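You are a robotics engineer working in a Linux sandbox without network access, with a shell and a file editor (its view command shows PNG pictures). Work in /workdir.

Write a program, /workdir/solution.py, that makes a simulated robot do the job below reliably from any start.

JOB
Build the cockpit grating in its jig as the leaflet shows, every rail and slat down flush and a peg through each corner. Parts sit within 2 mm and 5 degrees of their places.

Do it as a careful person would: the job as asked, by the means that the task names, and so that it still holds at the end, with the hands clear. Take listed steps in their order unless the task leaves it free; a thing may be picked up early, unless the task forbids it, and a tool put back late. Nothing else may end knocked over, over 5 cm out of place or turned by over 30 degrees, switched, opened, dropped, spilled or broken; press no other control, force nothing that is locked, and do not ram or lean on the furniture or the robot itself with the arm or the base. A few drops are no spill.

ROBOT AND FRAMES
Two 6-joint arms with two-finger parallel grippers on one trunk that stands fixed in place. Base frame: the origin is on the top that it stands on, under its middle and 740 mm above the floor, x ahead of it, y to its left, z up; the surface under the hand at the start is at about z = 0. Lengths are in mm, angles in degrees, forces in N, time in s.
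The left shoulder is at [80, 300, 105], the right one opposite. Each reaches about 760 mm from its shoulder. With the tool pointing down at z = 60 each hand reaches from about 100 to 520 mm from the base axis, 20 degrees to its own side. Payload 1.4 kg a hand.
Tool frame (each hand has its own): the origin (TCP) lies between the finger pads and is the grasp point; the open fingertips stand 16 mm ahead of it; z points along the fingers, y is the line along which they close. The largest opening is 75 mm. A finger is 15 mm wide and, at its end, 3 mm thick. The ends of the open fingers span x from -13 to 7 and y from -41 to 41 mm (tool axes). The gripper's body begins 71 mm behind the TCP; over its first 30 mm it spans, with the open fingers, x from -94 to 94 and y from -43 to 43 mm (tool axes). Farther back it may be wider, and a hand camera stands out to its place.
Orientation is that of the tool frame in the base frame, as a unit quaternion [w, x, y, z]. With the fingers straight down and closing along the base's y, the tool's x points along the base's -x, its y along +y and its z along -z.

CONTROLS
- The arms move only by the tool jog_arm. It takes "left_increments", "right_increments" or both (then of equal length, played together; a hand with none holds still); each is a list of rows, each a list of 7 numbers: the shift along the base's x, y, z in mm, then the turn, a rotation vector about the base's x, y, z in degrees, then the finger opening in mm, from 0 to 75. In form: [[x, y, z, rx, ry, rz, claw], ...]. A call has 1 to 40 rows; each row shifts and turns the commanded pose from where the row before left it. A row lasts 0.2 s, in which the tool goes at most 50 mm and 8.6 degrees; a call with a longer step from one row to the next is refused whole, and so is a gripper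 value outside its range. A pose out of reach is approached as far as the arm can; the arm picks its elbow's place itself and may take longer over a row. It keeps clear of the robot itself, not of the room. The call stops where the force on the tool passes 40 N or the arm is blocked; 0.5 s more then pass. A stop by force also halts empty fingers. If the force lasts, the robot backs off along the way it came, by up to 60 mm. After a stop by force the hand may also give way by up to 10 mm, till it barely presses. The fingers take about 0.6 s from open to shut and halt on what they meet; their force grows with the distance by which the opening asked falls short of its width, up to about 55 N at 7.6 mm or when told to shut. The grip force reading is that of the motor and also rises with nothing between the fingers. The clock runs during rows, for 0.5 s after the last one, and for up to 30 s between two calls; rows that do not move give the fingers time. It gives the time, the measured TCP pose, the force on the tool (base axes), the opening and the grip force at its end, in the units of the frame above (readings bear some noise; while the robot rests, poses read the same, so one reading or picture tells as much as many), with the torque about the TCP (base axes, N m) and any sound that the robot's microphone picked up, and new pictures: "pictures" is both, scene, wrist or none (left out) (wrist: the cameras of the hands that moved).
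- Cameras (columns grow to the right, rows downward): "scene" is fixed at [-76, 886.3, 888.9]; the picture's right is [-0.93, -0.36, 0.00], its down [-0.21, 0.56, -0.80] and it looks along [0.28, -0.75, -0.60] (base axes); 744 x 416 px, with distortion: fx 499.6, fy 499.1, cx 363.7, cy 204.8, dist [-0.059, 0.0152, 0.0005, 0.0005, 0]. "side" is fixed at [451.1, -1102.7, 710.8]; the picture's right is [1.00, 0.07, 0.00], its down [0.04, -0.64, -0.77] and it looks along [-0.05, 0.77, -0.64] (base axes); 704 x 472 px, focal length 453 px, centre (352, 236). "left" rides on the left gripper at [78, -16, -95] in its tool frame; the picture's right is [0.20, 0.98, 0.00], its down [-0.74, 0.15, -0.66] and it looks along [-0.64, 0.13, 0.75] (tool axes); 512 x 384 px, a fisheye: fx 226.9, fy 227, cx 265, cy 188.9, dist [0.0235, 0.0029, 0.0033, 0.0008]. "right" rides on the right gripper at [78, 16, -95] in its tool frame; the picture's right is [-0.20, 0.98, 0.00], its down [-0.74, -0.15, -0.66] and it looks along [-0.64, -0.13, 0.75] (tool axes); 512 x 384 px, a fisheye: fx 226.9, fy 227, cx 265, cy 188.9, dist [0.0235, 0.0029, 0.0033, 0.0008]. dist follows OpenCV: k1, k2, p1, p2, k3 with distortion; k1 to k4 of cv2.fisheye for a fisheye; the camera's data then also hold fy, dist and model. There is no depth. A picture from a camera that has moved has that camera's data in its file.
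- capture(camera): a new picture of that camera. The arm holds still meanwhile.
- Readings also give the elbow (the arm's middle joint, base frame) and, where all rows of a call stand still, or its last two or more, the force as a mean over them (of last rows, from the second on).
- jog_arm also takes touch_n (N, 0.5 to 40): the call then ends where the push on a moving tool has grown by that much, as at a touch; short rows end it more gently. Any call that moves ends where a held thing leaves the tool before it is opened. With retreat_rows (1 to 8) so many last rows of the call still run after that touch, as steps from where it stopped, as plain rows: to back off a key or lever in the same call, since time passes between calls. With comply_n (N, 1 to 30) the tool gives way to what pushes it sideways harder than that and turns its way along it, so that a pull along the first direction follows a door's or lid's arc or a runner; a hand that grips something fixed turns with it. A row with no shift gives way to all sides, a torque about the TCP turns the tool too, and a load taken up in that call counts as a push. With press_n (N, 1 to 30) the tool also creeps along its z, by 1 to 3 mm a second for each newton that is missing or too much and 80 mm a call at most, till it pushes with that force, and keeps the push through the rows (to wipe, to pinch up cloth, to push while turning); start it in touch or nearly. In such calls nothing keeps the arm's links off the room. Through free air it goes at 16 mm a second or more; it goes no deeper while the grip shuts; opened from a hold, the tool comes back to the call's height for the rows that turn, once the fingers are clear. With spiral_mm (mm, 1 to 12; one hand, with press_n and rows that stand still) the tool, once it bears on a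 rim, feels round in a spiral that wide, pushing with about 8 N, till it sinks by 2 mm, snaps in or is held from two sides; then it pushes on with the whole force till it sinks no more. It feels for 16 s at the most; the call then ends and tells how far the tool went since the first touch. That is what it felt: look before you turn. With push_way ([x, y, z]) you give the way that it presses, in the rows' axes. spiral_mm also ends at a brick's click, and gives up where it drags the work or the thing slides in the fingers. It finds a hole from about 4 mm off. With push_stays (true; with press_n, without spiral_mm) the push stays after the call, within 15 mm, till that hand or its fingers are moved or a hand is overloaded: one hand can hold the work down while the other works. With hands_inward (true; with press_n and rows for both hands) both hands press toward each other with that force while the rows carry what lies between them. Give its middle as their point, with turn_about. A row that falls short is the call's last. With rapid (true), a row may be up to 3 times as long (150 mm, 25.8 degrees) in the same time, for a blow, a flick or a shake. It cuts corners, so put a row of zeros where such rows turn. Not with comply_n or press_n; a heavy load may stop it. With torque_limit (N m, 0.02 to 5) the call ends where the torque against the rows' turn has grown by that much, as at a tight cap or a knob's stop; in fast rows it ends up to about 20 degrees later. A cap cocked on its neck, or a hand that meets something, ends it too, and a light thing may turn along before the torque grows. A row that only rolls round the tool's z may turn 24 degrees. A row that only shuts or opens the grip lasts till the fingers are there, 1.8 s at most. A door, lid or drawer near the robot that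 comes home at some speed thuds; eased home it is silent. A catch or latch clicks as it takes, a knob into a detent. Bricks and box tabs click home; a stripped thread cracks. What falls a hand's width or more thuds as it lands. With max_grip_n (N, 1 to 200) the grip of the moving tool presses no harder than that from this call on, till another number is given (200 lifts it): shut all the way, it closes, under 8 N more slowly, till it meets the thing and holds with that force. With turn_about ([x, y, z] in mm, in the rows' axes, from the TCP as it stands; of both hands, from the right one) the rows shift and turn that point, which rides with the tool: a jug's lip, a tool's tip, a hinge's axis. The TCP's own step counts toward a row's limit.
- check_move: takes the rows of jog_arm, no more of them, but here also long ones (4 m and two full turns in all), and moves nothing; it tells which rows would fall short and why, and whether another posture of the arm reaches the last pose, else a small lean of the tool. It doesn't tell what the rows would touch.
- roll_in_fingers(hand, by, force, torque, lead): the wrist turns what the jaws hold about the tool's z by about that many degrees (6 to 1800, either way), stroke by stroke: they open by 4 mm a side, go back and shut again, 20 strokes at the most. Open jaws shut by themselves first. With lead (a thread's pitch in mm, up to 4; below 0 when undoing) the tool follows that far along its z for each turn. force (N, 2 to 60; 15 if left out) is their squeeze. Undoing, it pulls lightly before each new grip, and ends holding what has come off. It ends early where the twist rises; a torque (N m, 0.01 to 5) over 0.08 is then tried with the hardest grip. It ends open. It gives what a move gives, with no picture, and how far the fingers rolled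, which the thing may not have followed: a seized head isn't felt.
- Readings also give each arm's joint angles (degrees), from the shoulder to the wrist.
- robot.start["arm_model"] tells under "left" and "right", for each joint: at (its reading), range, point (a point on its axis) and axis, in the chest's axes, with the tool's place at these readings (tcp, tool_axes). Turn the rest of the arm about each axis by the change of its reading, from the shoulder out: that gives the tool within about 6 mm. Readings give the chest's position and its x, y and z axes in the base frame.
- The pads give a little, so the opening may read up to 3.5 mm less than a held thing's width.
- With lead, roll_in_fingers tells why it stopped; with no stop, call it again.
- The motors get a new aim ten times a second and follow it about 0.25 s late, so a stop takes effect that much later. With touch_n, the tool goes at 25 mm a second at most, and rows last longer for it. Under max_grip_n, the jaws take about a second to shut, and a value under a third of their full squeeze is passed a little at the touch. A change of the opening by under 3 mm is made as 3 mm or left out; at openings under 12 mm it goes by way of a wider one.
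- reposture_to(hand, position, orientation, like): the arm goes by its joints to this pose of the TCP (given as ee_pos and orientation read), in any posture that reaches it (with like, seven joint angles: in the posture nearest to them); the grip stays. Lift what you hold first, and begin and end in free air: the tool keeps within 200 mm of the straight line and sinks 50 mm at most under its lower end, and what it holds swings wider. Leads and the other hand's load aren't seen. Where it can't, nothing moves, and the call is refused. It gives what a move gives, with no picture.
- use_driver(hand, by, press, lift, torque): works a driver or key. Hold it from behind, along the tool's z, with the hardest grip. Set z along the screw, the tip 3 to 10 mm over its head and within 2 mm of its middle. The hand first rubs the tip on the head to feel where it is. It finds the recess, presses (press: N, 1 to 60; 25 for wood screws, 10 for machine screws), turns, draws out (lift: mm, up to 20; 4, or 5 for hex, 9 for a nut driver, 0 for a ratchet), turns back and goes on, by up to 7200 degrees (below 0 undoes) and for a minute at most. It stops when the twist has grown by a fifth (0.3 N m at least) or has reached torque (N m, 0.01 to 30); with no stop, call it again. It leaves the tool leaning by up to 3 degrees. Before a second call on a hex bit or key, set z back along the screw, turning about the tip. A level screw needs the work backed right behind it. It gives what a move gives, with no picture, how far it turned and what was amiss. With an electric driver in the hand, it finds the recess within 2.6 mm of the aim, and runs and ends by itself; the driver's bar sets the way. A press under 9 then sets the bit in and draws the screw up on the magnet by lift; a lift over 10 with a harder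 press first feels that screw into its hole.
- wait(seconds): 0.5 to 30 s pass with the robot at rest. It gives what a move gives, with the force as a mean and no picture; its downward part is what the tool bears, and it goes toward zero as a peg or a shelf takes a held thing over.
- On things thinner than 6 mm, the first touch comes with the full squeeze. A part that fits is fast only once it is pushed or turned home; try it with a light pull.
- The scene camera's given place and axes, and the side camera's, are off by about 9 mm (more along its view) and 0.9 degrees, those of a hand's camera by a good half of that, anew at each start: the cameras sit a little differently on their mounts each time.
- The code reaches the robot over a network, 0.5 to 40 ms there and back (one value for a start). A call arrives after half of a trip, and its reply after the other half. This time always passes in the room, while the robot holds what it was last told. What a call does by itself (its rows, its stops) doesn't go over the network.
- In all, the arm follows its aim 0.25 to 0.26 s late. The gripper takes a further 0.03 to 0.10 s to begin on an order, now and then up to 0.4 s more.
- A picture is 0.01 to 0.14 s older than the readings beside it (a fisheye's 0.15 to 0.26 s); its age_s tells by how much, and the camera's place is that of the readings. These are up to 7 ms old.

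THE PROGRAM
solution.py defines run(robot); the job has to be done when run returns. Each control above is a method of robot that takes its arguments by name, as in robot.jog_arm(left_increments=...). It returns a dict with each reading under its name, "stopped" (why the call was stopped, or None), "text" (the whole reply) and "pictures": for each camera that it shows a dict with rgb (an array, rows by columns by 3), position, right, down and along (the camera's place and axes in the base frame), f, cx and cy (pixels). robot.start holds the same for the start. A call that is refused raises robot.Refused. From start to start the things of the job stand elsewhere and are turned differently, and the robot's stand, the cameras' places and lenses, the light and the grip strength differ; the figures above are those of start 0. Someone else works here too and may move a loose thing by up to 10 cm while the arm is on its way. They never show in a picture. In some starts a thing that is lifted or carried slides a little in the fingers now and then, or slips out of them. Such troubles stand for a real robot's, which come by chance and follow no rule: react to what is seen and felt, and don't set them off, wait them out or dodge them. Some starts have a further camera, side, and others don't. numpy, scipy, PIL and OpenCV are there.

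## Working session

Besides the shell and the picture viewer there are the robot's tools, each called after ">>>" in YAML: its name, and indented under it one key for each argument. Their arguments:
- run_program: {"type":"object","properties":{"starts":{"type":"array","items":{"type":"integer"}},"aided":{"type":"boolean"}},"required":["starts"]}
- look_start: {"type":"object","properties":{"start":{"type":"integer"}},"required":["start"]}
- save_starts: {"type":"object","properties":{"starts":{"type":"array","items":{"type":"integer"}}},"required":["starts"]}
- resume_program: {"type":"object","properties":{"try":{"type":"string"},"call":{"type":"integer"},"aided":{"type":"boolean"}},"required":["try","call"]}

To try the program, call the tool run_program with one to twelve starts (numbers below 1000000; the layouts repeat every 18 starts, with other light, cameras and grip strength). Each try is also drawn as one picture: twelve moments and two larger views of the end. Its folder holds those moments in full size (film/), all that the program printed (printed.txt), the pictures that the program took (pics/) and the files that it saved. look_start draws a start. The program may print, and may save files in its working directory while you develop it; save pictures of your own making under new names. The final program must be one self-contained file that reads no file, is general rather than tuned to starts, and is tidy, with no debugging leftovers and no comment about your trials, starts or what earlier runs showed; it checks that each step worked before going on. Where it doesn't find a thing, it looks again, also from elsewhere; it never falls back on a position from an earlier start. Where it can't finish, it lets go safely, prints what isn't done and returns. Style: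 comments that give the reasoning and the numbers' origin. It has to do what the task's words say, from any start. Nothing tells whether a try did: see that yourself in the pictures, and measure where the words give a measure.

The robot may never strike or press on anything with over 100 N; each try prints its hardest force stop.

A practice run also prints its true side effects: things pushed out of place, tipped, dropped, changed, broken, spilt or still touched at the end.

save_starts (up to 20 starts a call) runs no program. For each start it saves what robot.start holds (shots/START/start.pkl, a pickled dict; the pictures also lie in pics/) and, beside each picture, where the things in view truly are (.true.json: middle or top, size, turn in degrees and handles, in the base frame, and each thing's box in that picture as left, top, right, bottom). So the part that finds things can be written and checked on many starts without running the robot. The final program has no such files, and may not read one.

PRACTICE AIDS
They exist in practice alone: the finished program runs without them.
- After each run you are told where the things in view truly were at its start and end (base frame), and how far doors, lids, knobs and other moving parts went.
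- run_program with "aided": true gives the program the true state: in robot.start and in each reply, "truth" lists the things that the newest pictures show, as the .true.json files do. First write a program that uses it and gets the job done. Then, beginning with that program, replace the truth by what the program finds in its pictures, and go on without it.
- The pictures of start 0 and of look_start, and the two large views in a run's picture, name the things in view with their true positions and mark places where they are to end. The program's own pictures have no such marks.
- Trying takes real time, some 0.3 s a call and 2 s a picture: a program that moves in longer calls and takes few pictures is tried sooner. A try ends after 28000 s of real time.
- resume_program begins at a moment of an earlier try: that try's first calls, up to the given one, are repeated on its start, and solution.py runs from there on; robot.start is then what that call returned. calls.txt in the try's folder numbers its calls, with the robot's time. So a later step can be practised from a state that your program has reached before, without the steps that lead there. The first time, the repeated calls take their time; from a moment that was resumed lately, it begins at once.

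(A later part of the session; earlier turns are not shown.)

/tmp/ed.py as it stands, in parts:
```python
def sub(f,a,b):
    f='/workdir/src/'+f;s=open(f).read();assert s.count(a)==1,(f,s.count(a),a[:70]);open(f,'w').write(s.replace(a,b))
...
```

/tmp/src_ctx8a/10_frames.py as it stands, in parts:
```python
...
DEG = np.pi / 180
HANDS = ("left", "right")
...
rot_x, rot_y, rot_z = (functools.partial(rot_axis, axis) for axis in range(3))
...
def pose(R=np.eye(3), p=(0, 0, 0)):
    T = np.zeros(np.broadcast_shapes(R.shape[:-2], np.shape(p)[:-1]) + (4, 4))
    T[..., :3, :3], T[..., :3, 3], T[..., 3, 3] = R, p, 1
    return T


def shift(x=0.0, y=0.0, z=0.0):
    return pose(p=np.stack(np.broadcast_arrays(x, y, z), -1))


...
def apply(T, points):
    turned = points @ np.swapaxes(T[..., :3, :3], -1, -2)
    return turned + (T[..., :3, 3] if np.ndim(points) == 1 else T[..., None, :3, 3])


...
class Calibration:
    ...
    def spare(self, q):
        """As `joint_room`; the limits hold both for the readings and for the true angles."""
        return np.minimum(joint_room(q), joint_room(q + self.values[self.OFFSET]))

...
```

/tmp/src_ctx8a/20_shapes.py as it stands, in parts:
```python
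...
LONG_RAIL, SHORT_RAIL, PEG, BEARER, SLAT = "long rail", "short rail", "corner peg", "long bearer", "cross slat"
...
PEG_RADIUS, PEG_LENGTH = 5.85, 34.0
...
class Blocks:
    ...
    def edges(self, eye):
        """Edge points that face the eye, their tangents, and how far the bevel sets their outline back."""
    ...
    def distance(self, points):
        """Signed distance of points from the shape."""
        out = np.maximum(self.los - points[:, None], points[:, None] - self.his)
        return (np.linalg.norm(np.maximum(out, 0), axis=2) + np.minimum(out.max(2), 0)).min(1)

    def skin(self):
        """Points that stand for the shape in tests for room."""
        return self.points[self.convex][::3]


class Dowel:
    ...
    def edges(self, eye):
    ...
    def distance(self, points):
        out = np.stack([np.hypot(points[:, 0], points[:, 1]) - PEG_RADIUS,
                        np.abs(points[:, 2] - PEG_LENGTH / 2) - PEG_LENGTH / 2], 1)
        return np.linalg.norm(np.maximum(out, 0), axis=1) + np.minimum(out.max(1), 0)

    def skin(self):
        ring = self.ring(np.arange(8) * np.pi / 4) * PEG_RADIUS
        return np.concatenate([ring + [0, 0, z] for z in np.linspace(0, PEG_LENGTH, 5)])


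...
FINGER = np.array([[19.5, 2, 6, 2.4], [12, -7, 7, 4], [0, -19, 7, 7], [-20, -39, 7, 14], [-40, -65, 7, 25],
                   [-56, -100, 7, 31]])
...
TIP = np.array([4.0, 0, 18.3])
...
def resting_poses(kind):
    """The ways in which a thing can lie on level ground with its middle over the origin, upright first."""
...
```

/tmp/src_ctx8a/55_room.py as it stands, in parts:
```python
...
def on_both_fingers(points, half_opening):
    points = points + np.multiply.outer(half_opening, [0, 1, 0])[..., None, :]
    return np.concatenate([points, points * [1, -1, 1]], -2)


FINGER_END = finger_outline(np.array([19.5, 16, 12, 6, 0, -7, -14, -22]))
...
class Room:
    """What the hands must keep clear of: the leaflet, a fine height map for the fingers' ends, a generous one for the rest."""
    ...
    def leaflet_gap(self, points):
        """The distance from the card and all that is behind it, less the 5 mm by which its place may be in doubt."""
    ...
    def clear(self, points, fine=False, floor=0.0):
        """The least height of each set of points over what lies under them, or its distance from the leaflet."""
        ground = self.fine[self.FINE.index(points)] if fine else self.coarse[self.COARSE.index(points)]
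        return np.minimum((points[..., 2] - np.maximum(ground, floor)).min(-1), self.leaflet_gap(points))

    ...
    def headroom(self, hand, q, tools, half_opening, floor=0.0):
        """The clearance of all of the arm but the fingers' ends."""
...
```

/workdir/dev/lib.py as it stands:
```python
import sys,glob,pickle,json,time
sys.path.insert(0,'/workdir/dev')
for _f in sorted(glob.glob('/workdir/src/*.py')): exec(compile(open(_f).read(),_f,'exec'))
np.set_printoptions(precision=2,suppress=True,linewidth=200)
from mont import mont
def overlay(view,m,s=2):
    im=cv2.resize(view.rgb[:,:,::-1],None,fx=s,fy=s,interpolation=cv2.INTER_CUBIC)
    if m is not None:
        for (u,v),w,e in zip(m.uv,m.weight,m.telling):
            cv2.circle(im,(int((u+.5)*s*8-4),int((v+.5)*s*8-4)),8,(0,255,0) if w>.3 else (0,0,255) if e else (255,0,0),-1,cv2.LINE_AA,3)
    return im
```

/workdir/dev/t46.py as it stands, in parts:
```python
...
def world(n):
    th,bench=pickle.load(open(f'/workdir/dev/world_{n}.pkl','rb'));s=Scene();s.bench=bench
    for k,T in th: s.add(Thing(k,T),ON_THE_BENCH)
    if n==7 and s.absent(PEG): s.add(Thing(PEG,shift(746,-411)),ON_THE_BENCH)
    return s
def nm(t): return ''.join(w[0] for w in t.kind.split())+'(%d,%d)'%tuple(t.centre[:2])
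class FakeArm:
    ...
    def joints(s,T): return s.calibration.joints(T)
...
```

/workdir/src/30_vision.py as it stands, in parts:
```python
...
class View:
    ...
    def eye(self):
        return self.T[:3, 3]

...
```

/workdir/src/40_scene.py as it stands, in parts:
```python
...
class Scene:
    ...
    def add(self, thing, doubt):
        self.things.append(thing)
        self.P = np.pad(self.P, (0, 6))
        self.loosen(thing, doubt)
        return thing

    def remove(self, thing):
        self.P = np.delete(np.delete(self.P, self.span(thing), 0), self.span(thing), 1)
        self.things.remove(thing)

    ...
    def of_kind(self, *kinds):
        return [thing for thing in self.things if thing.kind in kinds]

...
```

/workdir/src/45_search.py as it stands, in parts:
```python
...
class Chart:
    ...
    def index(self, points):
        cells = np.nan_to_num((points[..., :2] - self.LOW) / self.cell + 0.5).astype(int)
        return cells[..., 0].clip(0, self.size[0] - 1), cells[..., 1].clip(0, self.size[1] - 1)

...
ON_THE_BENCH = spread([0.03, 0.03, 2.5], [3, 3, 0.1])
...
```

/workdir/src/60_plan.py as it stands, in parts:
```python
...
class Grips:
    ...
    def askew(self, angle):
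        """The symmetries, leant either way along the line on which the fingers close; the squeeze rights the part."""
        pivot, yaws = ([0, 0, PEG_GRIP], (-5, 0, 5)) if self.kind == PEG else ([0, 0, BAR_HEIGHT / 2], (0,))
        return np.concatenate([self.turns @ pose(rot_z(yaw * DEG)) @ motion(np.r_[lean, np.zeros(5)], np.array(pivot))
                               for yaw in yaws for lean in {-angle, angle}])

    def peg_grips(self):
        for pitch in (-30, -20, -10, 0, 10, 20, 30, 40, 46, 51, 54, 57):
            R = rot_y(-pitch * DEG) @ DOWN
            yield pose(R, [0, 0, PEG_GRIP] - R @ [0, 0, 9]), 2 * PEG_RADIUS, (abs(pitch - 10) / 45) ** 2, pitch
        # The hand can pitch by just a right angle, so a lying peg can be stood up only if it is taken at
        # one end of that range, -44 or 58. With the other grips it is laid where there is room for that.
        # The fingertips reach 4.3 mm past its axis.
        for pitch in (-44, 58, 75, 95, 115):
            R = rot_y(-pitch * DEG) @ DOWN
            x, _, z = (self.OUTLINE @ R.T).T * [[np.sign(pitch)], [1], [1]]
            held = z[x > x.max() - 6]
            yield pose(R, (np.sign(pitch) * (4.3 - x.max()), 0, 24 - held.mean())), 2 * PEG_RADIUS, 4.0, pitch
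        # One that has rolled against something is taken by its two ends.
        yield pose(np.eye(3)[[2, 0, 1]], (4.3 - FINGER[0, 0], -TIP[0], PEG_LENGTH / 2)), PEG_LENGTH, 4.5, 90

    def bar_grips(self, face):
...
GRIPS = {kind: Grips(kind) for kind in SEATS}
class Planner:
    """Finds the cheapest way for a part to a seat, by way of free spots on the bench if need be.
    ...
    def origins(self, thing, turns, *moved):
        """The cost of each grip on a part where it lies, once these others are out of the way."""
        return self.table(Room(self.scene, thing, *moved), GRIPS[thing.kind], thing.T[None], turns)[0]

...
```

```bash
cd /workdir && cat dev/t52.py; cat dev/t46.py; cat dev/rl.py; cat dev/drop.py; cat dev/z_drop.py; cat dev/z.py; cat /tmp/ed.py
```

```text
"""plans for the lying pegs of run 030"""
__name__='x'
exec(open('/workdir/dev/t46.py').read());exec(open('/workdir/dev/t49.py').read().split('\n',1)[1])
def follow(s,t,tag):
    out=''
    for k in range(3):
        p=Planner(s);t0=time.time();tr=p.trip([t],seating=False)
        if not tr: out+=' none';break
        tool=t.T@tr.turn@tr.grip;s.remove(t);a=FakeArm(s,tr.hand,tr);c=p.destination(a,tr,2)
        if not c: out+=' NODEST';break
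        out+=' w%d t%.0f -> %s z%.1f %ds'%(tr.width,np.arccos(-tool[2,2])/DEG,c.place[:2,3].round(),c.place[2,2],time.time()-t0)
        t.T=c.place;s.add(t,ON_THE_BENCH)
        if abs(t.T[2,2])>.9: break
    print(tag,out,flush=True)
if sys.argv[1]=='logged':
  for r in range(4):
    seen=[]
    for f in sorted(glob.glob('/workdir/runs/030_start%d/state_*.pkl'%r),key=lambda f:int(f.split('_')[-1][:-4])):
        s,d=scene_of(f.split('runs/')[1])
        for t in s.of_kind(PEG):
            if abs(t.T[2,2])<.7 and all(np.linalg.norm(t.centre-c)>8 for c in seen):
                seen.append(t.centre);follow(s,t,'%d %s'%(r,nm(t)));break
else:
  # pegs rolled against things
  rng=np.random.default_rng(0)
  for n in map(int,sys.argv[1:]):
   for _ in range(2):
    s=world(n);t=s.of_kind(PEG)[rng.integers(4)];s.remove(t);c=t.centre
    for _ in range(200):
        T=pose(rot_z(rng.uniform(0,6.3)),np.r_[c[:2]+rng.normal(size=2)*40,0])@resting_poses(PEG)[1];hit=None
        for d in range(150):
            U=shift(*T[:3,1]*d)@T;sk=apply(U,t.shape.skin());g=[(o.distance(sk).min(),o.kind) for o in s.things]
            if min(g)[0]<.3: hit=min(g)[1];break
        if hit and d>3: break
    t.T=U;s.add(t,ON_THE_BENCH);follow(s,t,'%d %s at %s'%(n,nm(t),hit))
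"""planner-only loop"""
exec(open('/workdir/dev/lib.py').read())
import types
def world(n):
    th,bench=pickle.load(open(f'/workdir/dev/world_{n}.pkl','rb'));s=Scene();s.bench=bench
    for k,T in th: s.add(Thing(k,T),ON_THE_BENCH)
    if n==7 and s.absent(PEG): s.add(Thing(PEG,shift(746,-411)),ON_THE_BENCH)
    return s
def nm(t): return ''.join(w[0] for w in t.kind.split())+'(%d,%d)'%tuple(t.centre[:2])
class FakeArm:
    def __init__(s,scene,hand,trip):
        s.hand,s.calibration=hand,scene.calibrations[hand];s.hold=inverse(trip.turn@trip.grip) if 0 else inverse(trip.grip)
        s.load=types.SimpleNamespace(thing=trip.thing,width=trip.width);s.q=s.calibration.joints(trip.thing.T@trip.turn@trip.grip)
    def joints(s,T): return s.calibration.joints(T)
def play(n,s=None,verbose=True):
    s=s or world(n);j=Job.__new__(Job);j.scene=s;j.planner=p=Planner(s);log=[];t0=time.time();trips=0
    for step in range(70):
        kind=next(filter(p.open_seats,SEATS),None)
        if not kind: break
        if not j.unseated(kind): log.append('ABSENT '+kind);break
        k,plan=next(((k,x) for k,x in enumerate(j.plans(kind)) if x),(None,None))
        if plan is None: log.append('STUCK '+' '.join(map(nm,j.unseated(kind))));break
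        if isinstance(plan,Push):
            log.append('push '+nm(plan.thing)+'%d'%max(np.arccos(-(plan.thing.T@plan.tools)[:,2,2])/DEG));plan.thing.T=plan.end;continue
        trips+=1;t=plan.thing;name=nm(t);tool=t.T@plan.turn@plan.grip;s.remove(t);a=FakeArm(s,plan.hand,plan);c=p.destination(a,plan,2 if plan.seats else 8)
        tilt=np.arccos(-tool[2,2])/DEG;note=('t%d'%tilt if tilt>42 else '')+('ask%d'%abs(np.arcsin(tool[2,1])/DEG) if abs(tool[2,1])>.05 else '')
        if not c: log.append('NODEST '+name);s.add(t,ON_THE_BENCH);p.failures.append((plan.hand,tool));continue
        t.T=c.place.copy();s.add(t,ON_THE_BENCH)
        if c.seat is None: log.append(name+plan.hand[0]+note+'>spot')
        else:
            t.seat=c.seat;t.T[2,3]+=BOARD_TOP-t.corners[:,2].min();s.remove(t)
            m=Job.mirrors(j,a,t.T);s.add(t,ON_THE_BENCH)
            st=np.arccos(-(t.T@plan.grip)[2,2])/DEG
            if note or len(m)<1 or st>35: log.append(name+plan.hand[0]+note+'>S%d m%d'%(st,len(m)))
    print(n,'trips',trips,'%ds'%(time.time()-t0),' | '.join(log),flush=True)
if __name__=='__main__':
    for n in map(int,sys.argv[1:]): play(n)
"""replay of logged looks"""
exec(open('/workdir/dev/lib.py').read())
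import types,os
_t=open('/workdir/dev/trace.py').read()
exec(_t[_t.index('def show'):_t.index('class Counter')]);exec(_t[_t.index('def thaw'):_t.index('def wrap')])
START=pickle.load(open('/workdir/shots/0/start.pkl','rb'))
def job(path):
    d=pickle.load(open(path,'rb'));d['P']=d['P'].astype(float)
    j=Job(types.SimpleNamespace(start=START));thaw(j,d);return j,d
def looks(run): return sorted(int(f.split('_')[-1][:-4]) for f in glob.glob('/workdir/runs/%s/look_*.pkl'%run))
def picture(run,n,hand):
    caps=[int(l.split()[0]) for l in open('/workdir/runs/%s/calls.txt'%run) if 'capture' in l]
    fs=sorted([f[:-5] for f in glob.glob('/workdir/runs/%s/pics/*.json'%run) if '/000_' not in f],key=lambda f:int(f.split('/')[-1].split('_')[0]))
    assert len(fs)==len(caps),(len(fs),len(caps));f=fs[caps.index(n)];assert hand in f
    p=json.load(open(f+'.json'));p['rgb']=cv2.imread(f+'.png')[:,:,::-1].copy();return p
def replay(run,n):
    j,d=job('/workdir/runs/%s/look_%d.pkl'%(run,n));a=j.arms[d['hand']]
    return j,d,a,View(picture(run,n,a.hand),a.calibration,a.q,a.way,a.opening)
def to_true(j,truth):
    """rigid map from my frame to the true one"""
    A,B=[],[]
    for t in j.scene.of_kind(*SEATS):
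        k=min([k for k in truth if k['name']==t.kind],key=lambda k:np.linalg.norm(k['centre']-t.centre),default=None)
        if k and np.linalg.norm((k['centre']-t.centre))<17: A.append(t.centre[:2]);B.append(k['centre'][:2])
    if len(A)<3: return None
    A,B=np.array(A),np.array(B);a,b=A-A.mean(0),B-B.mean(0)
    th=np.arctan2((a[:,0]*b[:,1]-a[:,1]*b[:,0]).sum(),(a*b).sum());R=rot_z(th)
    return pose(R,np.r_[B.mean(0),0]-R@np.r_[A.mean(0),0])
# ---- deliberate drops, for testing the recovery
DROP={'rows':None}
_pl=Arm.play
def play(a,aims,claw=None):
    n=DROP['rows']
    if a.load and n is not None:
        if len(aims)<=n: DROP['rows']-=len(aims)
        else:
            DROP['rows']=None;l=a.load;a.load=None;aims=list(aims)+[aims[-1]]*2
            r=a.robot.jog_arm
            def opened(**kw):
                for rows in kw.values():
                    for row in rows[-1:]: row[6]=min(75,l.width+25)
                return r(**kw)
            a.robot.jog_arm=opened
            try: _pl(a,aims[:n+2])
            finally: del a.robot.jog_arm
            _pl(a,[a.aim],l.width+25);_pl(a,[a.aim],0);a.load=l
            P('   DROPPED at',(a.tool@a.hold)[:3,3].round())
            raise Mishap('slipped out (test)')
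    _pl(a,aims,claw)
Arm.play=play
def truth_near(j,kind,p):
    c=min([k for k in j.robot.truth or [] if k['name']==kind],key=lambda k:np.linalg.norm(k['centre']-p),default=None)
    return c and (c['centre'],c['tilt'],c['foot_top_z'])
wrap(Job,'inspect',None,lambda j,o,p:P('    truth',[truth_near(j,t.kind,t.centre) for t in j.scene.things[-1:]]))
exec(open('/workdir/dev/drop.py').read())
TMAX=900
def MAIN(j):
    key=lambda s:np.r_[s['right_ee_pos'],s['left_ee_pos'],s['pictures']['scene']['position']]
    n=min(range(18),key=lambda n:np.abs(key(pickle.load(open(f'/workdir/shots/{n}/start.pkl','rb')))-key(j.robot.start)).sum());rng=np.random.default_rng(n);pegs=n<4
    P('TEST',n,pegs)
    t0=Planner.trip;Planner.trip=lambda p,things,askew=0.,seating=True:t0(p,things,askew,False)
    u0=Job.unseated;bad=lambda t:t.T[2,2]<.7 or t.centre[2]>25
    Job.unseated=lambda j,*k:[t for t in u0(j,*k) if bad(t)]
    def settle():
        while not j.scene.jig or (j.active and j.active.load) or j.leads or (any(map(j.scene.absent,SEATS)) and not j.searched): j.attempt(j.step)
    settle()
    for trial in range(10):
        things=[t for t in u0(j,*((PEG,) if pegs else BARS)) if not bad(t) or not pegs]
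        trip=None
        for k in rng.permutation(len(things)):
            trip=trip or j.planner.trip([things[k]])
        if not trip: break
        P('TRIAL',trial)
        def go():
            j.fetch(trip);a=j.arms[trip.hand]
            if pegs:
                DROP['rows']=int(rng.integers(0,8));j.hover(a,j.scene.jig.T@SEATS[PEG][int(rng.integers(4))]@inverse(a.hold)) if trip.hand=='right' else j.park(a)
            else:
                room=Room(j.scene);sp,_=j.planner.spots(room,trip.thing.kind,200)
                places=shift(z=rng.uniform(40,90))@sp@pose(rot_x(rng.choice([-1,1])*rng.uniform(55,70)*DEG))
                tools=places@inverse(a.hold);c=room.headroom(a.hand,a.calibration.joints(tools),tools,20.)
                ok=np.flatnonzero((a.calibration.spare(a.calibration.joints(tools))>5*DEG)&(c>15)&(base_gap(a.hand,room.hand_points(a.hand,tools,20.))>10))
                j.travel(a,a.calibration.joints(tools[ok[0]]));DROP['rows']=0;a.glide(shift(*-25*a.tool[:3,2])@a.tool,30)
        j.attempt(go);DROP['rows']=None
        for _ in range(6):
            settle();b=j.unseated(*SEATS)
            if not b: break
            P('  BAD',nm(b[0]),show(b[0].T),truth_near(j,b[0].kind,b[0].centre));j.attempt(j.advance,b[0].kind)
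        settle();P('RESULT',trial,'bad',[nm(t) for t in j.unseated(*SEATS)],'absent',[k for k in SEATS if j.scene.absent(k)])
        if j.unseated(*SEATS) or any(map(j.scene.absent,SEATS)): break
exec(open('/workdir/dev/drop.py').read())
RESUME='030_start16/state_134.pkl'
def let_go(j,arm,gap,T,doubt):
    th=arm.load.thing;w=arm.load.width
    def note(s):
        j.robot.capture(camera=arm.hand);c=truth_near(j,th.kind,T[:3,3]);t=arm.tool
        P('  ##',s,c,'tip',apply(t,TIP),'roll %.1f'%(np.arcsin(t[2,1])/DEG),'open',arm.opening,arm.reply[arm.hand+'_contact_force'])
    P('hold',show(arm.hold),'low',apply(arm.tool@arm.hold,th.box)[:,2].min());note('pressed');arm.load=None
    t=arm.tool;arm.work([(t,apply(t,TIP),(0,0,-3),3)]);note('3N');arm.grip(w+2.5);note('open')
    for d in (6,12,35): u=shift(*-d*unit(t[:2,2]))@t;arm.work([(u,apply(u,TIP),(0,0,-2),3)]);note(d)
    j.rise(arm);note('up')
    raise KeyboardInterrupt
Job.let_go=let_go
def sub(f,a,b):
    f='/workdir/src/'+f;s=open(f).read();assert s.count(a)==1,(f,s.count(a),a[:70]);open(f,'w').write(s.replace(a,b))
def between(f,a,b,new):
    f='/workdir/src/'+f;s=open(f).read();i=s.index(a);j=s.index(b,i);open(f,'w').write(s[:i]+new+s[j:])
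V,SC,SE,A,R,P,F,J='30_vision.py','40_scene.py','45_search.py','50_arm.py','55_room.py','60_plan.py','65_fitting.py','70_job.py'
```

```bash
cd /workdir && : > dev/z.py && (timeout 3000 python dev/t46.py 0 1 2 3 4 5 6 7 8 9 10 12 13 14 15 16 17 > /tmp/t46.txt 2>&1 &) ; cat src/10_frames.py | sed -n 1,120p
```

```text
"""Build the cockpit grating in its jig.

The leaflet's order is kept: two long rails, two short rails, four corner pegs,
three long bearers, five cross slats.

Lengths are in mm, angles in radians unless multiplied by DEG. A pose is a 4x4
matrix; a twist is (rotation vector, shift) about a stated centre. Most helpers
also take whole stacks of poses, with NaN for what is out of reach.
"""
import collections
import contextlib
import functools
import itertools
import re

import cv2
import numpy as np
from numpy.lib.stride_tricks import sliding_window_view
from scipy.linalg import block_diag
from scipy.ndimage import gaussian_filter1d

DEG = np.pi / 180
HANDS = ("left", "right")


# ---------------------------------------------------------------- frames

def rot_axis(axis, angle):
    i, j = (axis + 1) % 3, (axis + 2) % 3
    R = np.zeros(np.shape(angle) + (3, 3))
    R[..., axis, axis] = 1
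    R[..., i, i] = R[..., j, j] = np.cos(angle)
    R[..., j, i] = np.sin(angle)
    R[..., i, j] = -R[..., j, i]
    return R


rot_x, rot_y, rot_z = (functools.partial(rot_axis, axis) for axis in range(3))


def rot_about(vector):
    return cv2.Rodrigues(np.array(vector, float))[0]


def rot_vector(R):
    w = np.array([R[2, 1] - R[1, 2], R[0, 2] - R[2, 0], R[1, 0] - R[0, 1]]) / 2
    s, c = np.linalg.norm(w), (np.trace(R) - 1) / 2
    if s < 1e-4:
        return w if c > 0 else cv2.Rodrigues(np.ascontiguousarray(R))[0].ravel()
    return w * np.arctan2(s, c) / s


def pose(R=np.eye(3), p=(0, 0, 0)):
    T = np.zeros(np.broadcast_shapes(R.shape[:-2], np.shape(p)[:-1]) + (4, 4))
    T[..., :3, :3], T[..., :3, 3], T[..., 3, 3] = R, p, 1
    return T


def shift(x=0.0, y=0.0, z=0.0):
    return pose(p=np.stack(np.broadcast_arrays(x, y, z), -1))


def inverse(T):
    R = np.swapaxes(T[..., :3, :3], -1, -2)
    return pose(R, -(R @ T[..., :3, 3:])[..., 0])


def apply(T, points):
    turned = points @ np.swapaxes(T[..., :3, :3], -1, -2)
    return turned + (T[..., :3, 3] if np.ndim(points) == 1 else T[..., None, :3, 3])


def unit(v):
    return v / (np.linalg.norm(v, axis=-1, keepdims=True) + 1e-12)


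def heading(T):
    return np.arctan2(T[1, 0], T[0, 0])


def motion(twist, centre):
    """The rigid motion that a twist about this centre stands for."""
    R = rot_about(twist[:3])
    return pose(R, centre - R @ centre + twist[3:])


def twist_between(T0, T1, centre):
    E = T1 @ inverse(T0)
    return np.r_[rot_vector(E[:3, :3]), apply(E, centre) - centre]


def blend(T0, T1, share):
    """A pose on the straight way from T0 to T1."""
    return motion(twist_between(T0, T1, T0[:3, 3]) * share, T0[:3, 3]) @ T0


def spread(turn, move):
    """Six standard deviations of a twist from degrees and millimetres."""
    return np.r_[np.broadcast_to(turn, 3) * DEG, np.broadcast_to(move, 3)]


# ---------------------------------------------------------------- the arms' build
# Link sizes are those of robot.start["arm_model"]. Joints here are: base turn,
# shoulder, elbow, wrist pitch, wrist lean, roll; all zero with the upper arm
# upright and the tool pointing down.

DOWN = np.diag([-1.0, 1.0, -1.0])
ARM_BASE = {"left": np.array([60.0, 300, 105]), "right": np.array([60.0, -300, 105])}
READ_SIGN = {"left": np.array([-1, 1, 1, 1, 1, 1]), "right": np.array([1, 1, 1, 1, -1, -1])}
SHOULDER, UPPER_ARM, FOREARM, WRIST = 20.0, 264.0, (245.0, 60.0), 74.05
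TOOL = pose(DOWN, (-44.0, 0, -166.25))
# The elbow is straight at -76 degrees; close to that the arm's joints no longer follow from the tool's pose.
JOINT_MIN = np.array([-148, -88, -63, -178, -88, -118]) * DEG
JOINT_MAX = np.array([148, 118, 85, -2, 88, 118]) * DEG


def links(hand, q):
    """The frames of the six links and of the tool."""
    q = np.moveaxis(q, -1, 0)
    steps = (pose(rot_z(q[0]), ARM_BASE[hand]), pose(rot_y(q[1]), (SHOULDER, 0, 0)),
```

```bash
cd /workdir && cat src/20_shapes.py
```

```text
# ---------------------------------------------------------------- the things' shapes
# The parts' outer sizes are the kit's; notches, holes and the jig were measured in
# close pictures. A bar lies along its x with its underside at z = 0.

LONG_RAIL, SHORT_RAIL, PEG, BEARER, SLAT = "long rail", "short rail", "corner peg", "long bearer", "cross slat"
JIG, RACK, LEAFLET = "jig", "peg rack", "leaflet"
BARS = (LONG_RAIL, SHORT_RAIL, BEARER, SLAT)
PITCH = 42.0
BOARD_TOP, STOP_TOP, BAR_HEIGHT = 12.2, 18.6, 20.0
PEG_RADIUS, PEG_LENGTH = 5.85, 34.0
BEVEL = 0.7
RACK_HOLES, RACK_FLOOR = (-67.5, -22.5, 22.5, 67.5), 6.0
LEAFLET_LEAN = pose(rot_y(30 * DEG), (0, 0, 4))
KIT = {LONG_RAIL: 2, SHORT_RAIL: 2, PEG: 4, BEARER: 3, SLAT: 5, RACK: 1, LEAFLET: 1}

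BENCH, TEAK, BOARD, RED, PALE, STEEL, PAPER = range(7)
# Each material's colour on a face that looks up, and the shade of that face, of the
# four upright ones and of a bore's wall.
TOP_COLOURS = np.array([[105, 120, 145], [152, 104, 74], [182, 156, 124], [156, 100, 92], [200, 178, 145],
                        [95, 90, 85], [175, 172, 168]], float)
SHADES = np.array([1, 0.47, 0.47, 0.47, 0.47, 0.33])
PALETTE = (TOP_COLOURS[:, None] * SHADES[:, None]).reshape(-1, 3)
GLOSS = np.tile([1, 2.3, 2.3, 2.3, 2.3, 1], len(TOP_COLOURS))[:, None]


class Blocks:
    """A shape made of boxes (x0, x1, y0, y1, z0, z1, material), with bores and screw heads."""

    def __init__(self, boxes, bores=(), screws=()):
        boxes = np.array(boxes, float)
        self.los = np.minimum(boxes[:, 0:6:2], boxes[:, 1:6:2])
        self.his = np.maximum(boxes[:, 0:6:2], boxes[:, 1:6:2])
        self.lo, self.hi = self.los.min(0), self.his.max(0)
        self.materials = boxes[:, 6].astype(int)
        self.bores, self.screws = bores, screws
        rows = list(self.straight_edges())
        for x, y, radius, _, top in (*bores, *screws):
            for a in np.linspace(0, 2 * np.pi, 14 if radius > 5 else 6, endpoint=False):
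                out = np.array([np.cos(a), np.sin(a), 0])
                rows.append(np.r_[[x, y, top] + radius * out, -out[1], out[0], 0, 0, 0, 1, 0, 0, 0, 1])
        rows = np.array(rows)
        self.points, self.tangents, self.faces = rows[:, :3], rows[:, 3:6], rows[:, 6:12].reshape(-1, 2, 3)
        self.convex = rows[:, 12] > 0

    def straight_edges(self):
        """Points on the union's edges: where one or three of four neighbouring cells are solid."""
        grid = [np.unique(np.r_[self.los[:, a], self.his[:, a]].round(4)) for a in range(3)]
        cells = np.stack(np.meshgrid(*[(g[1:] + g[:-1]) / 2 for g in grid], indexing="ij"), -1)[..., None, :]
        solid = np.pad(((cells > self.los) & (cells < self.his)).all(-1).any(-1), 1)
        e = np.eye(3)
        for a, b, c in ((0, 1, 2), (1, 2, 0), (2, 0, 1)):
            for j, k in itertools.product(range(len(grid[b])), range(len(grid[c]))):
                around = solid.transpose(a, b, c)[1:-1, j:j + 2, k:k + 2].reshape(-1, 4)
                count = around.sum(1)
                code = np.where(count == 1, around.argmax(1), np.where(count == 3, 4 + around.argmin(1), -1))
                cuts = np.r_[0, np.flatnonzero(np.diff(code)) + 1, len(code)]
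                for first, last in zip(cuts, cuts[1:]):
                    if code[first] < 0:
                        continue
                    convex, corner = code[first] < 4, code[first] % 4
                    normals = np.r_[e[b] * (1 - corner // 2 * 2), e[c] * (1 - corner % 2 * 2)] * (1 if convex else -1)
                    start, length = grid[a][first], grid[a][last] - grid[a][first]
                    n, clear = max(1, round(length / (6 if length > 100 else 3.5))), min(1.2, length / 4)
                    for u in start + clear + (np.arange(n) + 0.5) * (length - 2 * clear) / n:
                        yield np.r_[e[a] * u + e[b] * grid[b][j] + e[c] * grid[c][k], e[a], normals, convex]

    def edges(self, eye):
        """Edge points that face the eye, their tangents, and how far the bevel sets their outline back."""
        sight = unit(eye - self.points)
        facing = np.einsum("nfi,ni->nf", self.faces, sight)
        seen = np.where(self.convex, (facing > 0).any(1), (facing > 0).all(1))
        across = unit(np.cross(sight, self.tangents))
        reach = np.einsum("nfi,ni->nf", self.faces, across)
        outline = self.convex & (reach.prod(1) > 0)
        setback = -BEVEL * (outline * np.sign(reach[:, 0]) * np.abs(reach).min(1))[:, None] * across
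        return self.points[seen], self.tangents[seen], setback[seen]

    def cast(self, eye, rays):
        """The rays that hit: their index, distance, the face's normal and its material."""
        slope = 1 / np.where(np.abs(rays) < 1e-9, 1e-9, rays)
        a, b = (self.lo - eye) * slope, (self.hi - eye) * slope
        hit = np.flatnonzero(np.maximum(np.minimum(a, b).max(1), 0) < np.maximum(a, b).min(1))
        a, b = (self.los - eye) * slope[hit, None], (self.his - eye) * slope[hit, None]
        near = np.minimum(a, b)
        depth = near.max(2)
        depth[(depth > np.maximum(a, b).min(2)) | (depth < 0)] = np.inf
        row = np.flatnonzero(np.isfinite(depth).any(1))
        box = depth[row].argmin(1)
        hit, depth, axis = hit[row], depth[row, box], near[row, box].argmax(1)
        rays, material = rays[hit], self.materials[box]
        normal = -np.eye(3)[axis] * np.sign(rays)
        at, keep = eye + rays * depth[:, None], np.ones(len(hit), bool)
        for x, y, radius, bottom, top in self.bores:
            inside = (axis == 2) & (np.hypot(at[:, 0] - x, at[:, 1] - y) < radius)
            normal[inside] = 0
            out = at[inside] + rays[inside] * (top - bottom) / np.abs(rays[inside, 2:])
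            keep[inside] = np.hypot(out[:, 0] - x, out[:, 1] - y) > radius
        for x, y, radius, _, _ in self.screws:
            material[(axis == 2) & (np.hypot(at[:, 0] - x, at[:, 1] - y) < radius)] = STEEL
        return hit[keep], depth[keep], normal[keep], material[keep]

    def distance(self, points):
        """Signed distance of points from the shape."""
        out = np.maximum(self.los - points[:, None], points[:, None] - self.his)
        return (np.linalg.norm(np.maximum(out, 0), axis=2) + np.minimum(out.max(2), 0)).min(1)

    def skin(self):
        """Points that stand for the shape in tests for room."""
        return self.points[self.convex][::3]


class Dowel:
    """A peg, along z from its foot."""
    lo = np.array([-PEG_RADIUS, -PEG_RADIUS, 0])
    hi = np.array([PEG_RADIUS, PEG_RADIUS, PEG_LENGTH])

    @staticmethod
    def ring(angles):
        return np.stack([np.cos(angles), np.sin(angles), 0 * angles], 1)

    def edges(self, eye):
        toward = np.arctan2(eye[1], eye[0])
        half = np.arccos(min(1, PEG_RADIUS / (np.hypot(eye[0], eye[1]) + 1e-6)))
        angles = np.arange(16) * np.pi / 8
        out, along = self.ring(toward + angles), self.ring(toward + angles + np.pi / 2)
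        points, tangents, setback = [], [], []
        for z, sense in ((0, -1), (PEG_LENGTH, 1)):
            rim = out * PEG_RADIUS + [0, 0, z]
            across = unit(np.cross(eye - rim, along))
            a, b = (across * out).sum(1), across[:, 2] * sense
            seen = (np.cos(angles) > np.cos(half)) | ((eye[2] - z) * sense > 0)
            points.append(rim[seen])
            tangents.append(along[seen])
            setback.append((-BEVEL * ((a * b > 0) * np.sign(a) * np.minimum(abs(a), abs(b)))[:, None] * across)[seen])
        heights = np.outer(np.arange(2, PEG_LENGTH - 1, 2.0), [0, 0, 1])
        for side in self.ring(toward + np.array([-half, half])):
            points.append(side * PEG_RADIUS + heights)
            tangents.append(0 * heights + [0, 0, 1])
            setback.append(0 * heights)
        return np.concatenate(points), np.concatenate(tangents), np.concatenate(setback)

    def cast(self, eye, rays):
        a, b = rays[:, 0] ** 2 + rays[:, 1] ** 2 + 1e-12, rays[:, :2] @ eye[:2]
        root = b * b - a * (eye[:2] @ eye[:2] - PEG_RADIUS ** 2)
        hit = np.flatnonzero(root > 0)
        rays, a, b, root = rays[hit], a[hit], b[hit], np.sqrt(root[hit])
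        rise = np.where(np.abs(rays[:, 2]) < 1e-9, 1e-9, rays[:, 2])
        caps = np.sort([-eye[2] / rise, (PEG_LENGTH - eye[2]) / rise], axis=0)
        wall = (-b - root) / a
        depth = np.maximum(caps[0], wall)
        keep = (depth < np.minimum(caps[1], (root - b) / a)) & (depth > 0)
        normal = np.where((caps[0] > wall)[:, None], np.outer(-np.sign(rise), [0, 0, 1]),
                          (eye + rays * depth[:, None]) * [1, 1, 0] / PEG_RADIUS)
        return hit[keep], depth[keep], normal[keep], np.full(keep.sum(), PALE)

    def distance(self, points):
        out = np.stack([np.hypot(points[:, 0], points[:, 1]) - PEG_RADIUS,
                        np.abs(points[:, 2] - PEG_LENGTH / 2) - PEG_LENGTH / 2], 1)
        return np.linalg.norm(np.maximum(out, 0), axis=1) + np.minimum(out.max(1), 0)

    def skin(self):
        ring = self.ring(np.arange(8) * np.pi / 4) * PEG_RADIUS
        return np.concatenate([ring + [0, 0, z] for z in np.linspace(0, PEG_LENGTH, 5)])


def teeth(half_length, notches):
    """The spans of wood that notches 20.5 mm wide leave standing along a bar."""
    ends = [-half_length, *(PITCH * (k - (notches - 1) / 2) + s * 10.25 for k in range(notches) for s in (-1, 1)),
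            half_length]
    return list(zip(ends[::2], ends[1::2]))


def make_shapes():
    corners = list(itertools.product((-1, 1), repeat=2))
    jig = [(-162.2, 162.2, -120.2, 120.2, 0, BOARD_TOP, BOARD)]
    for a, b in corners:
        for x0, x1, y0, y1 in ((148.4, 160, 58, 118.4), (99.9, 148.4, 106.6, 118.4), (99.9, 113.9, 59.55, 73.5)):
            jig.append((a * x0, a * x1, b * y0, b * y1, BOARD_TOP, STOP_TOP, RED))
    # Both kinds of rail have their pockets on their +y side.
    return {
        JIG: Blocks(jig, screws=[(a * 42, b * 63, 3.55, BOARD_TOP, BOARD_TOP) for a, b in corners]),
        LONG_RAIL: Blocks([(-148, 148, -16, 16, 0, 10, TEAK), (-115.75, 115.75, -16, 3.8, 10, 20, TEAK)]
                          + [(a, b, 3.8, 16, 10, 20, TEAK) for a, b in teeth(115.75, 5)],
                          bores=[(x, 0, 6.0, 0, 10) for x in (-132, 132)]),
        SHORT_RAIL: Blocks([(-73.8, 73.8, -16, 16, 0, 10, TEAK), (-106, 106, -16, 3.8, 10, 20, TEAK)]
                           + [(a, b, 3.8, 16, 10, 20, TEAK) for a, b in teeth(106, 3)],
                           bores=[(x, 0, 6.0, 10, 20) for x in (-90, 90)]),
        BEARER: Blocks([(-115.75, 115.75, -10, 10, 0, 10, TEAK)]
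                       + [(a, b, -10, 10, 10, 20, TEAK) for a, b in teeth(128, 5)]),
        SLAT: Blocks([(-86, 86, -10, 10, 10, 20, TEAK)] + [(a, b, -10, 10, 0, 10, TEAK) for a, b in teeth(73.8, 3)]),
        PEG: Dowel(),
        RACK: Blocks([(-100, 100, -15, 15, 0, 20, PALE)], bores=[(x, 0, 6.5, 0, 20) for x in RACK_HOLES]),
        LEAFLET: Blocks([(0, 2, -210, 210, 0, 297, PAPER)]),
    }


SHAPES = make_shapes()

# A finger's cross-sections in the tool frame, from tip to root: z, x from, x to, thickness.
FINGER = np.array([[19.5, 2, 6, 2.4], [12, -7, 7, 4], [0, -19, 7, 7], [-20, -39, 7, 14], [-40, -65, 7, 25],
                   [-56, -100, 7, 31]])
# The point of a fingertip that a picture shows as its apex; y counts outward from the pad.
FINGER_APEX = np.array([4.0, 1.2, 19.0])
# Where the shut fingers touch a flat top.
TIP = np.array([4.0, 0, 18.3])


class Thing:
    """Something on the bench, with the pose it is believed to have."""

    def __init__(self, kind, T):
        self.kind, self.shape, self.T = kind, SHAPES[kind], T
        self.box = box_corners(self.shape.lo, self.shape.hi)
        self.middle = self.box.mean(0)
        self.radius = np.linalg.norm(self.shape.hi - self.middle)
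        self.seat = None

    @property
    def centre(self):
        return apply(self.T, self.middle)

    @property
    def corners(self):
        return apply(self.T, self.box)

    def distance(self, points):
        return self.shape.distance(apply(inverse(self.T), points))


def box_corners(lo, hi):
    return np.array(list(itertools.product(*zip(lo, hi))))


def resting_poses(kind):
    """The ways in which a thing can lie on level ground with its middle over the origin, upright first."""
    shape = SHAPES[kind]
    if kind == PEG:
        turns = [np.eye(3), rot_y(np.pi / 2)]
    elif kind in BARS:
        ends = (0, np.pi) if kind in (LONG_RAIL, SHORT_RAIL) else (0,)
        turns = [rot_z(end) @ rot_x(k * np.pi / 2) for k in range(4) for end in ends]
    else:
        turns = [np.eye(3)]
    boxes = [box_corners(shape.lo, shape.hi) @ R.T for R in turns]
    return [pose(R, -np.r_[box.mean(0)[:2], box[:, 2].min()]) for R, box in zip(turns, boxes)]
```

```bash
cd /workdir && cat > dev/t53.py <<'E'
"""why is a rolled peg not gripped"""
__name__='x'
exec(open('/workdir/dev/t46.py').read())
def rolled(n,rng):
    s=world(n);t=s.of_kind(PEG)[rng.integers(4)];s.remove(t);c=t.centre
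    for _ in range(200):
        T=pose(rot_z(rng.uniform(0,6.3)),np.r_[c[:2]+rng.normal(size=2)*40,0])@resting_poses(PEG)[1];hit=None
        for d in range(150):
            U=shift(*T[:3,1]*d)@T;sk=apply(U,t.shape.skin());g=[(o.distance(sk).min(),o.kind) for o in s.things]
            if min(g)[0]<.3: hit=min(g)[1];break
        if hit and d>3: break
    t.T=U;s.add(t,ON_THE_BENCH);return s,t,hit
def why(s,t):
    g=GRIPS[PEG];room=Room(s,t);out=''
    for gi in np.flatnonzero(g.widths>20)[:1]:
      tools=t.T@g.turns@g.poses[gi];tools=tools[tools[:,2,2]<-.35]
      for hand in HANDS:
        q=s.calibrations[hand].joints(tools);sp=s.calibrations[hand].spare(q);ok=sp>2*DEG
        if not ok.any(): out+=' %s unreach'%hand[0];continue
        T=tools[ok];h=room.headroom(hand,q[ok],T,23.)
        f0=room.clear(apply(T,on_both_fingers(FINGER_END,17.)),fine=True);f1=room.clear(apply(T,on_both_fingers(FINGER_END[16:],21.5)),fine=True)
        out+=' %s n%d head%d f0 %d f1 %d all %d'%(hand[0],ok.sum(),(h>2).sum(),(f0>1).sum(),(f1>1).sum(),((h>2)&(f0>1)&(f1>1)).sum())
    return out
if sys.argv[0].endswith('t53.py'):
  rng=np.random.default_rng(0)
  for n in map(int,sys.argv[1:]):
   for _ in range(3):
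    s,t,hit=rolled(n,rng);o=Planner(s).origins(t,GRIPS[PEG].turns);o2=Planner(s).origins(t,GRIPS[PEG].askew(12*DEG))
    print(n,nm(t),hit,'%.1f %.1f'%(o.min(),o2.min()),why(s,t) if not np.isfinite(o.min()) else '',flush=True)
E
python dev/t53.py 0 1 2 3 4 5 6 8 9 10; cat /tmp/t46.txt
```

```text
0 cp(160,-536) short rail 2.4 2.0 
0 cp(543,-627) peg rack inf inf  l unreach r unreach
0 cp(210,-314) jig 2.5 2.0 
1 cp(465,-351) cross slat inf 3.9  l unreach r n5 head4 f0 1 f1 2 all 0
1 cp(573,-609) peg rack inf inf  l unreach r n2 head0 f0 0 f1 0 all 0
1 cp(460,-345) cross slat 2.4 2.4 
2 cp(653,-407) cross slat inf 3.8  l unreach r n2 head0 f0 0 f1 0 all 0
2 cp(406,-650) corner peg 2.4 3.0 
2 cp(534,-327) leaflet inf inf  l unreach r n4 head0 f0 0 f1 0 all 0
3 cp(614,-448) cross slat inf inf  l unreach r unreach
3 cp(268,-569) short rail 2.4 2.4 
3 cp(165,-296) short rail inf inf  l n2 head0 f0 0 f1 0 all 0 r n13 head0 f0 0 f1 0 all 0
4 cp(351,-450) cross slat 2.0 2.0 
4 cp(574,-467) cross slat inf inf  l unreach r n3 head1 f0 0 f1 0 all 0
4 cp(343,-593) peg rack inf inf  l unreach r n10 head6 f0 0 f1 5 all 0
5 cp(571,-539) corner peg inf inf  l unreach r n5 head0 f0 2 f1 2 all 0
5 cp(585,-568) corner peg inf inf  l unreach r unreach
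5 cp(518,-523) cross slat inf 4.1  l unreach r n9 head4 f0 0 f1 5 all 0
6 cp(341,-428) short rail inf 4.5  l unreach r n6 head5 f0 0 f1 0 all 0
6 cp(266,-638) short rail 2.2 2.2 
6 cp(249,-541) short rail inf inf  l unreach r n12 head8 f0 0 f1 0 all 0
8 cp(50,-565) short rail inf 2.0  l unreach r n13 head7 f0 0 f1 0 all 0
8 cp(538,-563) cross slat inf 3.7  l unreach r n3 head1 f0 0 f1 0 all 0
8 cp(134,-521) short rail 7.6 2.2 
9 cp(343,-668) peg rack 2.4 2.1 
9 cp(300,-681) corner peg 3.6 2.7 
9 cp(396,-569) cross slat inf inf  l unreach r n11 head7 f0 0 f1 2 all 0
10 cp(712,-177) cross slat inf inf  l unreach r n1 head0 f0 1 f1 1 all 0
10 cp(427,-26) cross slat inf inf  l n9 head5 f0 0 f1 0 all 0 r n5 head4 f0 0 f1 0 all 0
10 cp(577,-259) corner peg inf inf  l unreach r unreach
0 trips 19 11s cp(541,-656)r>S39 m4 | lb(314,310)l>spot | cs(430,-700)r>spot | push cs(743,-490)62 | cs(684,-511)r>spot
1 trips 20 10s lr(341,-28)r>spot | cp(561,-694)rt46>spot | lb(482,309)l>spot | cs(605,-498)rask12>spot
2 trips 17 7s lb(253,340)l>spot | push cs(690,-443)43
```

```bash
cd /workdir && cat > /tmp/e.py <<'E'
exec(open('/tmp/ed.py').read())
sub(P,'''        # One that has rolled against something is taken by its two ends.
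        yield pose(np.eye(3)[[2, 0, 1]], (4.3 - FINGER[0, 0], -TIP[0], PEG_LENGTH / 2)), PEG_LENGTH, 4.5, 90
''','''        # One that has rolled against something is taken by its two ends, with its axis at one of the pads' edges.
        for x, z in ((7.5, 15.5), (1, 19)):
            yield pose(np.eye(3)[[2, 0, 1]], (-z, -x, PEG_LENGTH / 2)), PEG_LENGTH, 4.5, 90
''')
sub(R,'''        ground = self.fine[self.FINE.index(points)] if fine else self.coarse[self.COARSE.index(points)]
        return np.minimum((points[..., 2] - np.maximum(ground, floor)).min(-1), self.leaflet_gap(points))''',
'''        ground = self.fine[self.FINE.index(points)] if fine else self.coarse[self.COARSE.index(points)]
        return np.minimum((points[..., 2] - np.maximum(ground, floor)).min(-1), self.leaflet_gap(points) + 2.5 * fine)''')
E
python /tmp/e.py; sed -i 's/np.flatnonzero(g.widths>20)\[:1\]/np.flatnonzero(g.widths>20)/' dev/t53.py; python dev/t53.py 0 1 2 3 4 5 6 8 9 10; cat /tmp/t46.txt
```

```text
0 cp(160,-536) short rail 2.4 2.0 
0 cp(543,-627) peg rack inf inf  l unreach r unreach l unreach r unreach
0 cp(210,-314) jig 2.5 2.0 
1 cp(465,-351) cross slat 3.9 2.6 
1 cp(573,-609) peg rack inf inf  l unreach r n2 head0 f0 0 f1 0 all 0 l unreach r n2 head0 f0 0 f1 0 all 0
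1 cp(460,-345) cross slat 2.4 2.4 
2 cp(653,-407) cross slat inf 3.8  l unreach r n2 head0 f0 0 f1 0 all 0 l unreach r n2 head0 f0 0 f1 0 all 0
2 cp(406,-650) corner peg 2.4 2.3 
2 cp(534,-327) leaflet inf 3.9  l unreach r n4 head0 f0 0 f1 0 all 0 l unreach r n4 head0 f0 0 f1 0 all 0
3 cp(614,-448) cross slat inf inf  l unreach r unreach l unreach r unreach
3 cp(268,-569) short rail 2.4 2.4 
3 cp(165,-296) short rail inf inf  l n2 head0 f0 0 f1 0 all 0 r n13 head0 f0 0 f1 0 all 0 l n2 head0 f0 0 f1 0 all 0 r n13 head0 f0 0 f1 0 all 0
4 cp(351,-450) cross slat 2.0 2.0 
4 cp(574,-467) cross slat inf inf  l unreach r n3 head1 f0 0 f1 0 all 0 l unreach r n3 head1 f0 0 f1 0 all 0
4 cp(343,-593) peg rack inf 2.7  l unreach r n10 head6 f0 0 f1 5 all 0 l unreach r n10 head7 f0 0 f1 4 all 0
5 cp(571,-539) corner peg inf 4.9  l unreach r n5 head0 f0 2 f1 2 all 0 l unreach r n5 head0 f0 2 f1 2 all 0
5 cp(585,-568) corner peg inf inf  l unreach r unreach l unreach r unreach
5 cp(518,-523) cross slat 2.8 2.4 
6 cp(341,-428) short rail inf 4.5  l unreach r n6 head5 f0 0 f1 0 all 0 l unreach r n6 head5 f0 0 f1 0 all 0
6 cp(266,-638) short rail 2.2 2.2 
6 cp(249,-541) short rail inf 2.6  l unreach r n12 head8 f0 1 f1 0 all 0 l unreach r n12 head8 f0 3 f1 0 all 0
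8 cp(50,-565) short rail 2.8 2.0 
8 cp(538,-563) cross slat inf 3.7  l unreach r n3 head1 f0 0 f1 0 all 0 l unreach r n3 head1 f0 0 f1 0 all 0
8 cp(134,-521) short rail 2.2 2.2 
9 cp(343,-668) peg rack 2.4 2.1 
9 cp(300,-681) corner peg 2.2 2.2 
9 cp(396,-569) cross slat inf 2.6  l unreach r n11 head6 f0 0 f1 3 all 0 l unreach r n11 head7 f0 0 f1 1 all 0
10 cp(712,-177) cross slat inf inf  l unreach r n1 head0 f0 0 f1 0 all 0 l unreach r n1 head0 f0 1 f1 1 all 0
10 cp(427,-26) cross slat inf inf  l n9 head5 f0 1 f1 0 all 0 r n4 head3 f0 0 f1 0 all 0 l n9 head6 f0 1 f1 0 all 0 r n5 head4 f0 1 f1 0 all 0
10 cp(577,-259) corner peg inf 5.6  l unreach r unreach l unreach r unreach
0 trips 19 11s cp(541,-656)r>S39 m4 | lb(314,310)l>spot | cs(430,-700)r>spot | push cs(743,-490)62 | cs(684,-511)r>spot
1 trips 20 10s lr(341,-28)r>spot | cp(561,-694)rt46>spot | lb(482,309)l>spot | cs(605,-498)rask12>spot
2 trips 17 7s lb(253,340)l>spot | push cs(690,-443)43
3 trips 19 9s lb(473,152)l>spot | lb(341,241)l>spot | cs(707,-594)rt50ask12>spot
4 trips 19 8s lr(399,41)l>spot | cp(547,-658)r>spot | cp(668,-437)rt52ask11>spot
5 trips 19 9s lb(435,293)l>spot | lb(378,208)l>spot | push cs(698,-582)47 | cs(670,-603)rt43>spot
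6 trips 20 11s cp(634,-536)rt46>spot | lb(440,230)l>spot | push cs(492,-821)41 | cs(492,-786)r>spot | push cs(694,-685)63 | cs(661,-698)rt48>spot
7 trips 19 9s cp(605,-603)rt46>spot | cp(742,-407)rt57>spot | lb(585,259)l>spot
8 trips 18 7s cp(573,-602)r>spot | cs(395,-698)rask12>spot
```

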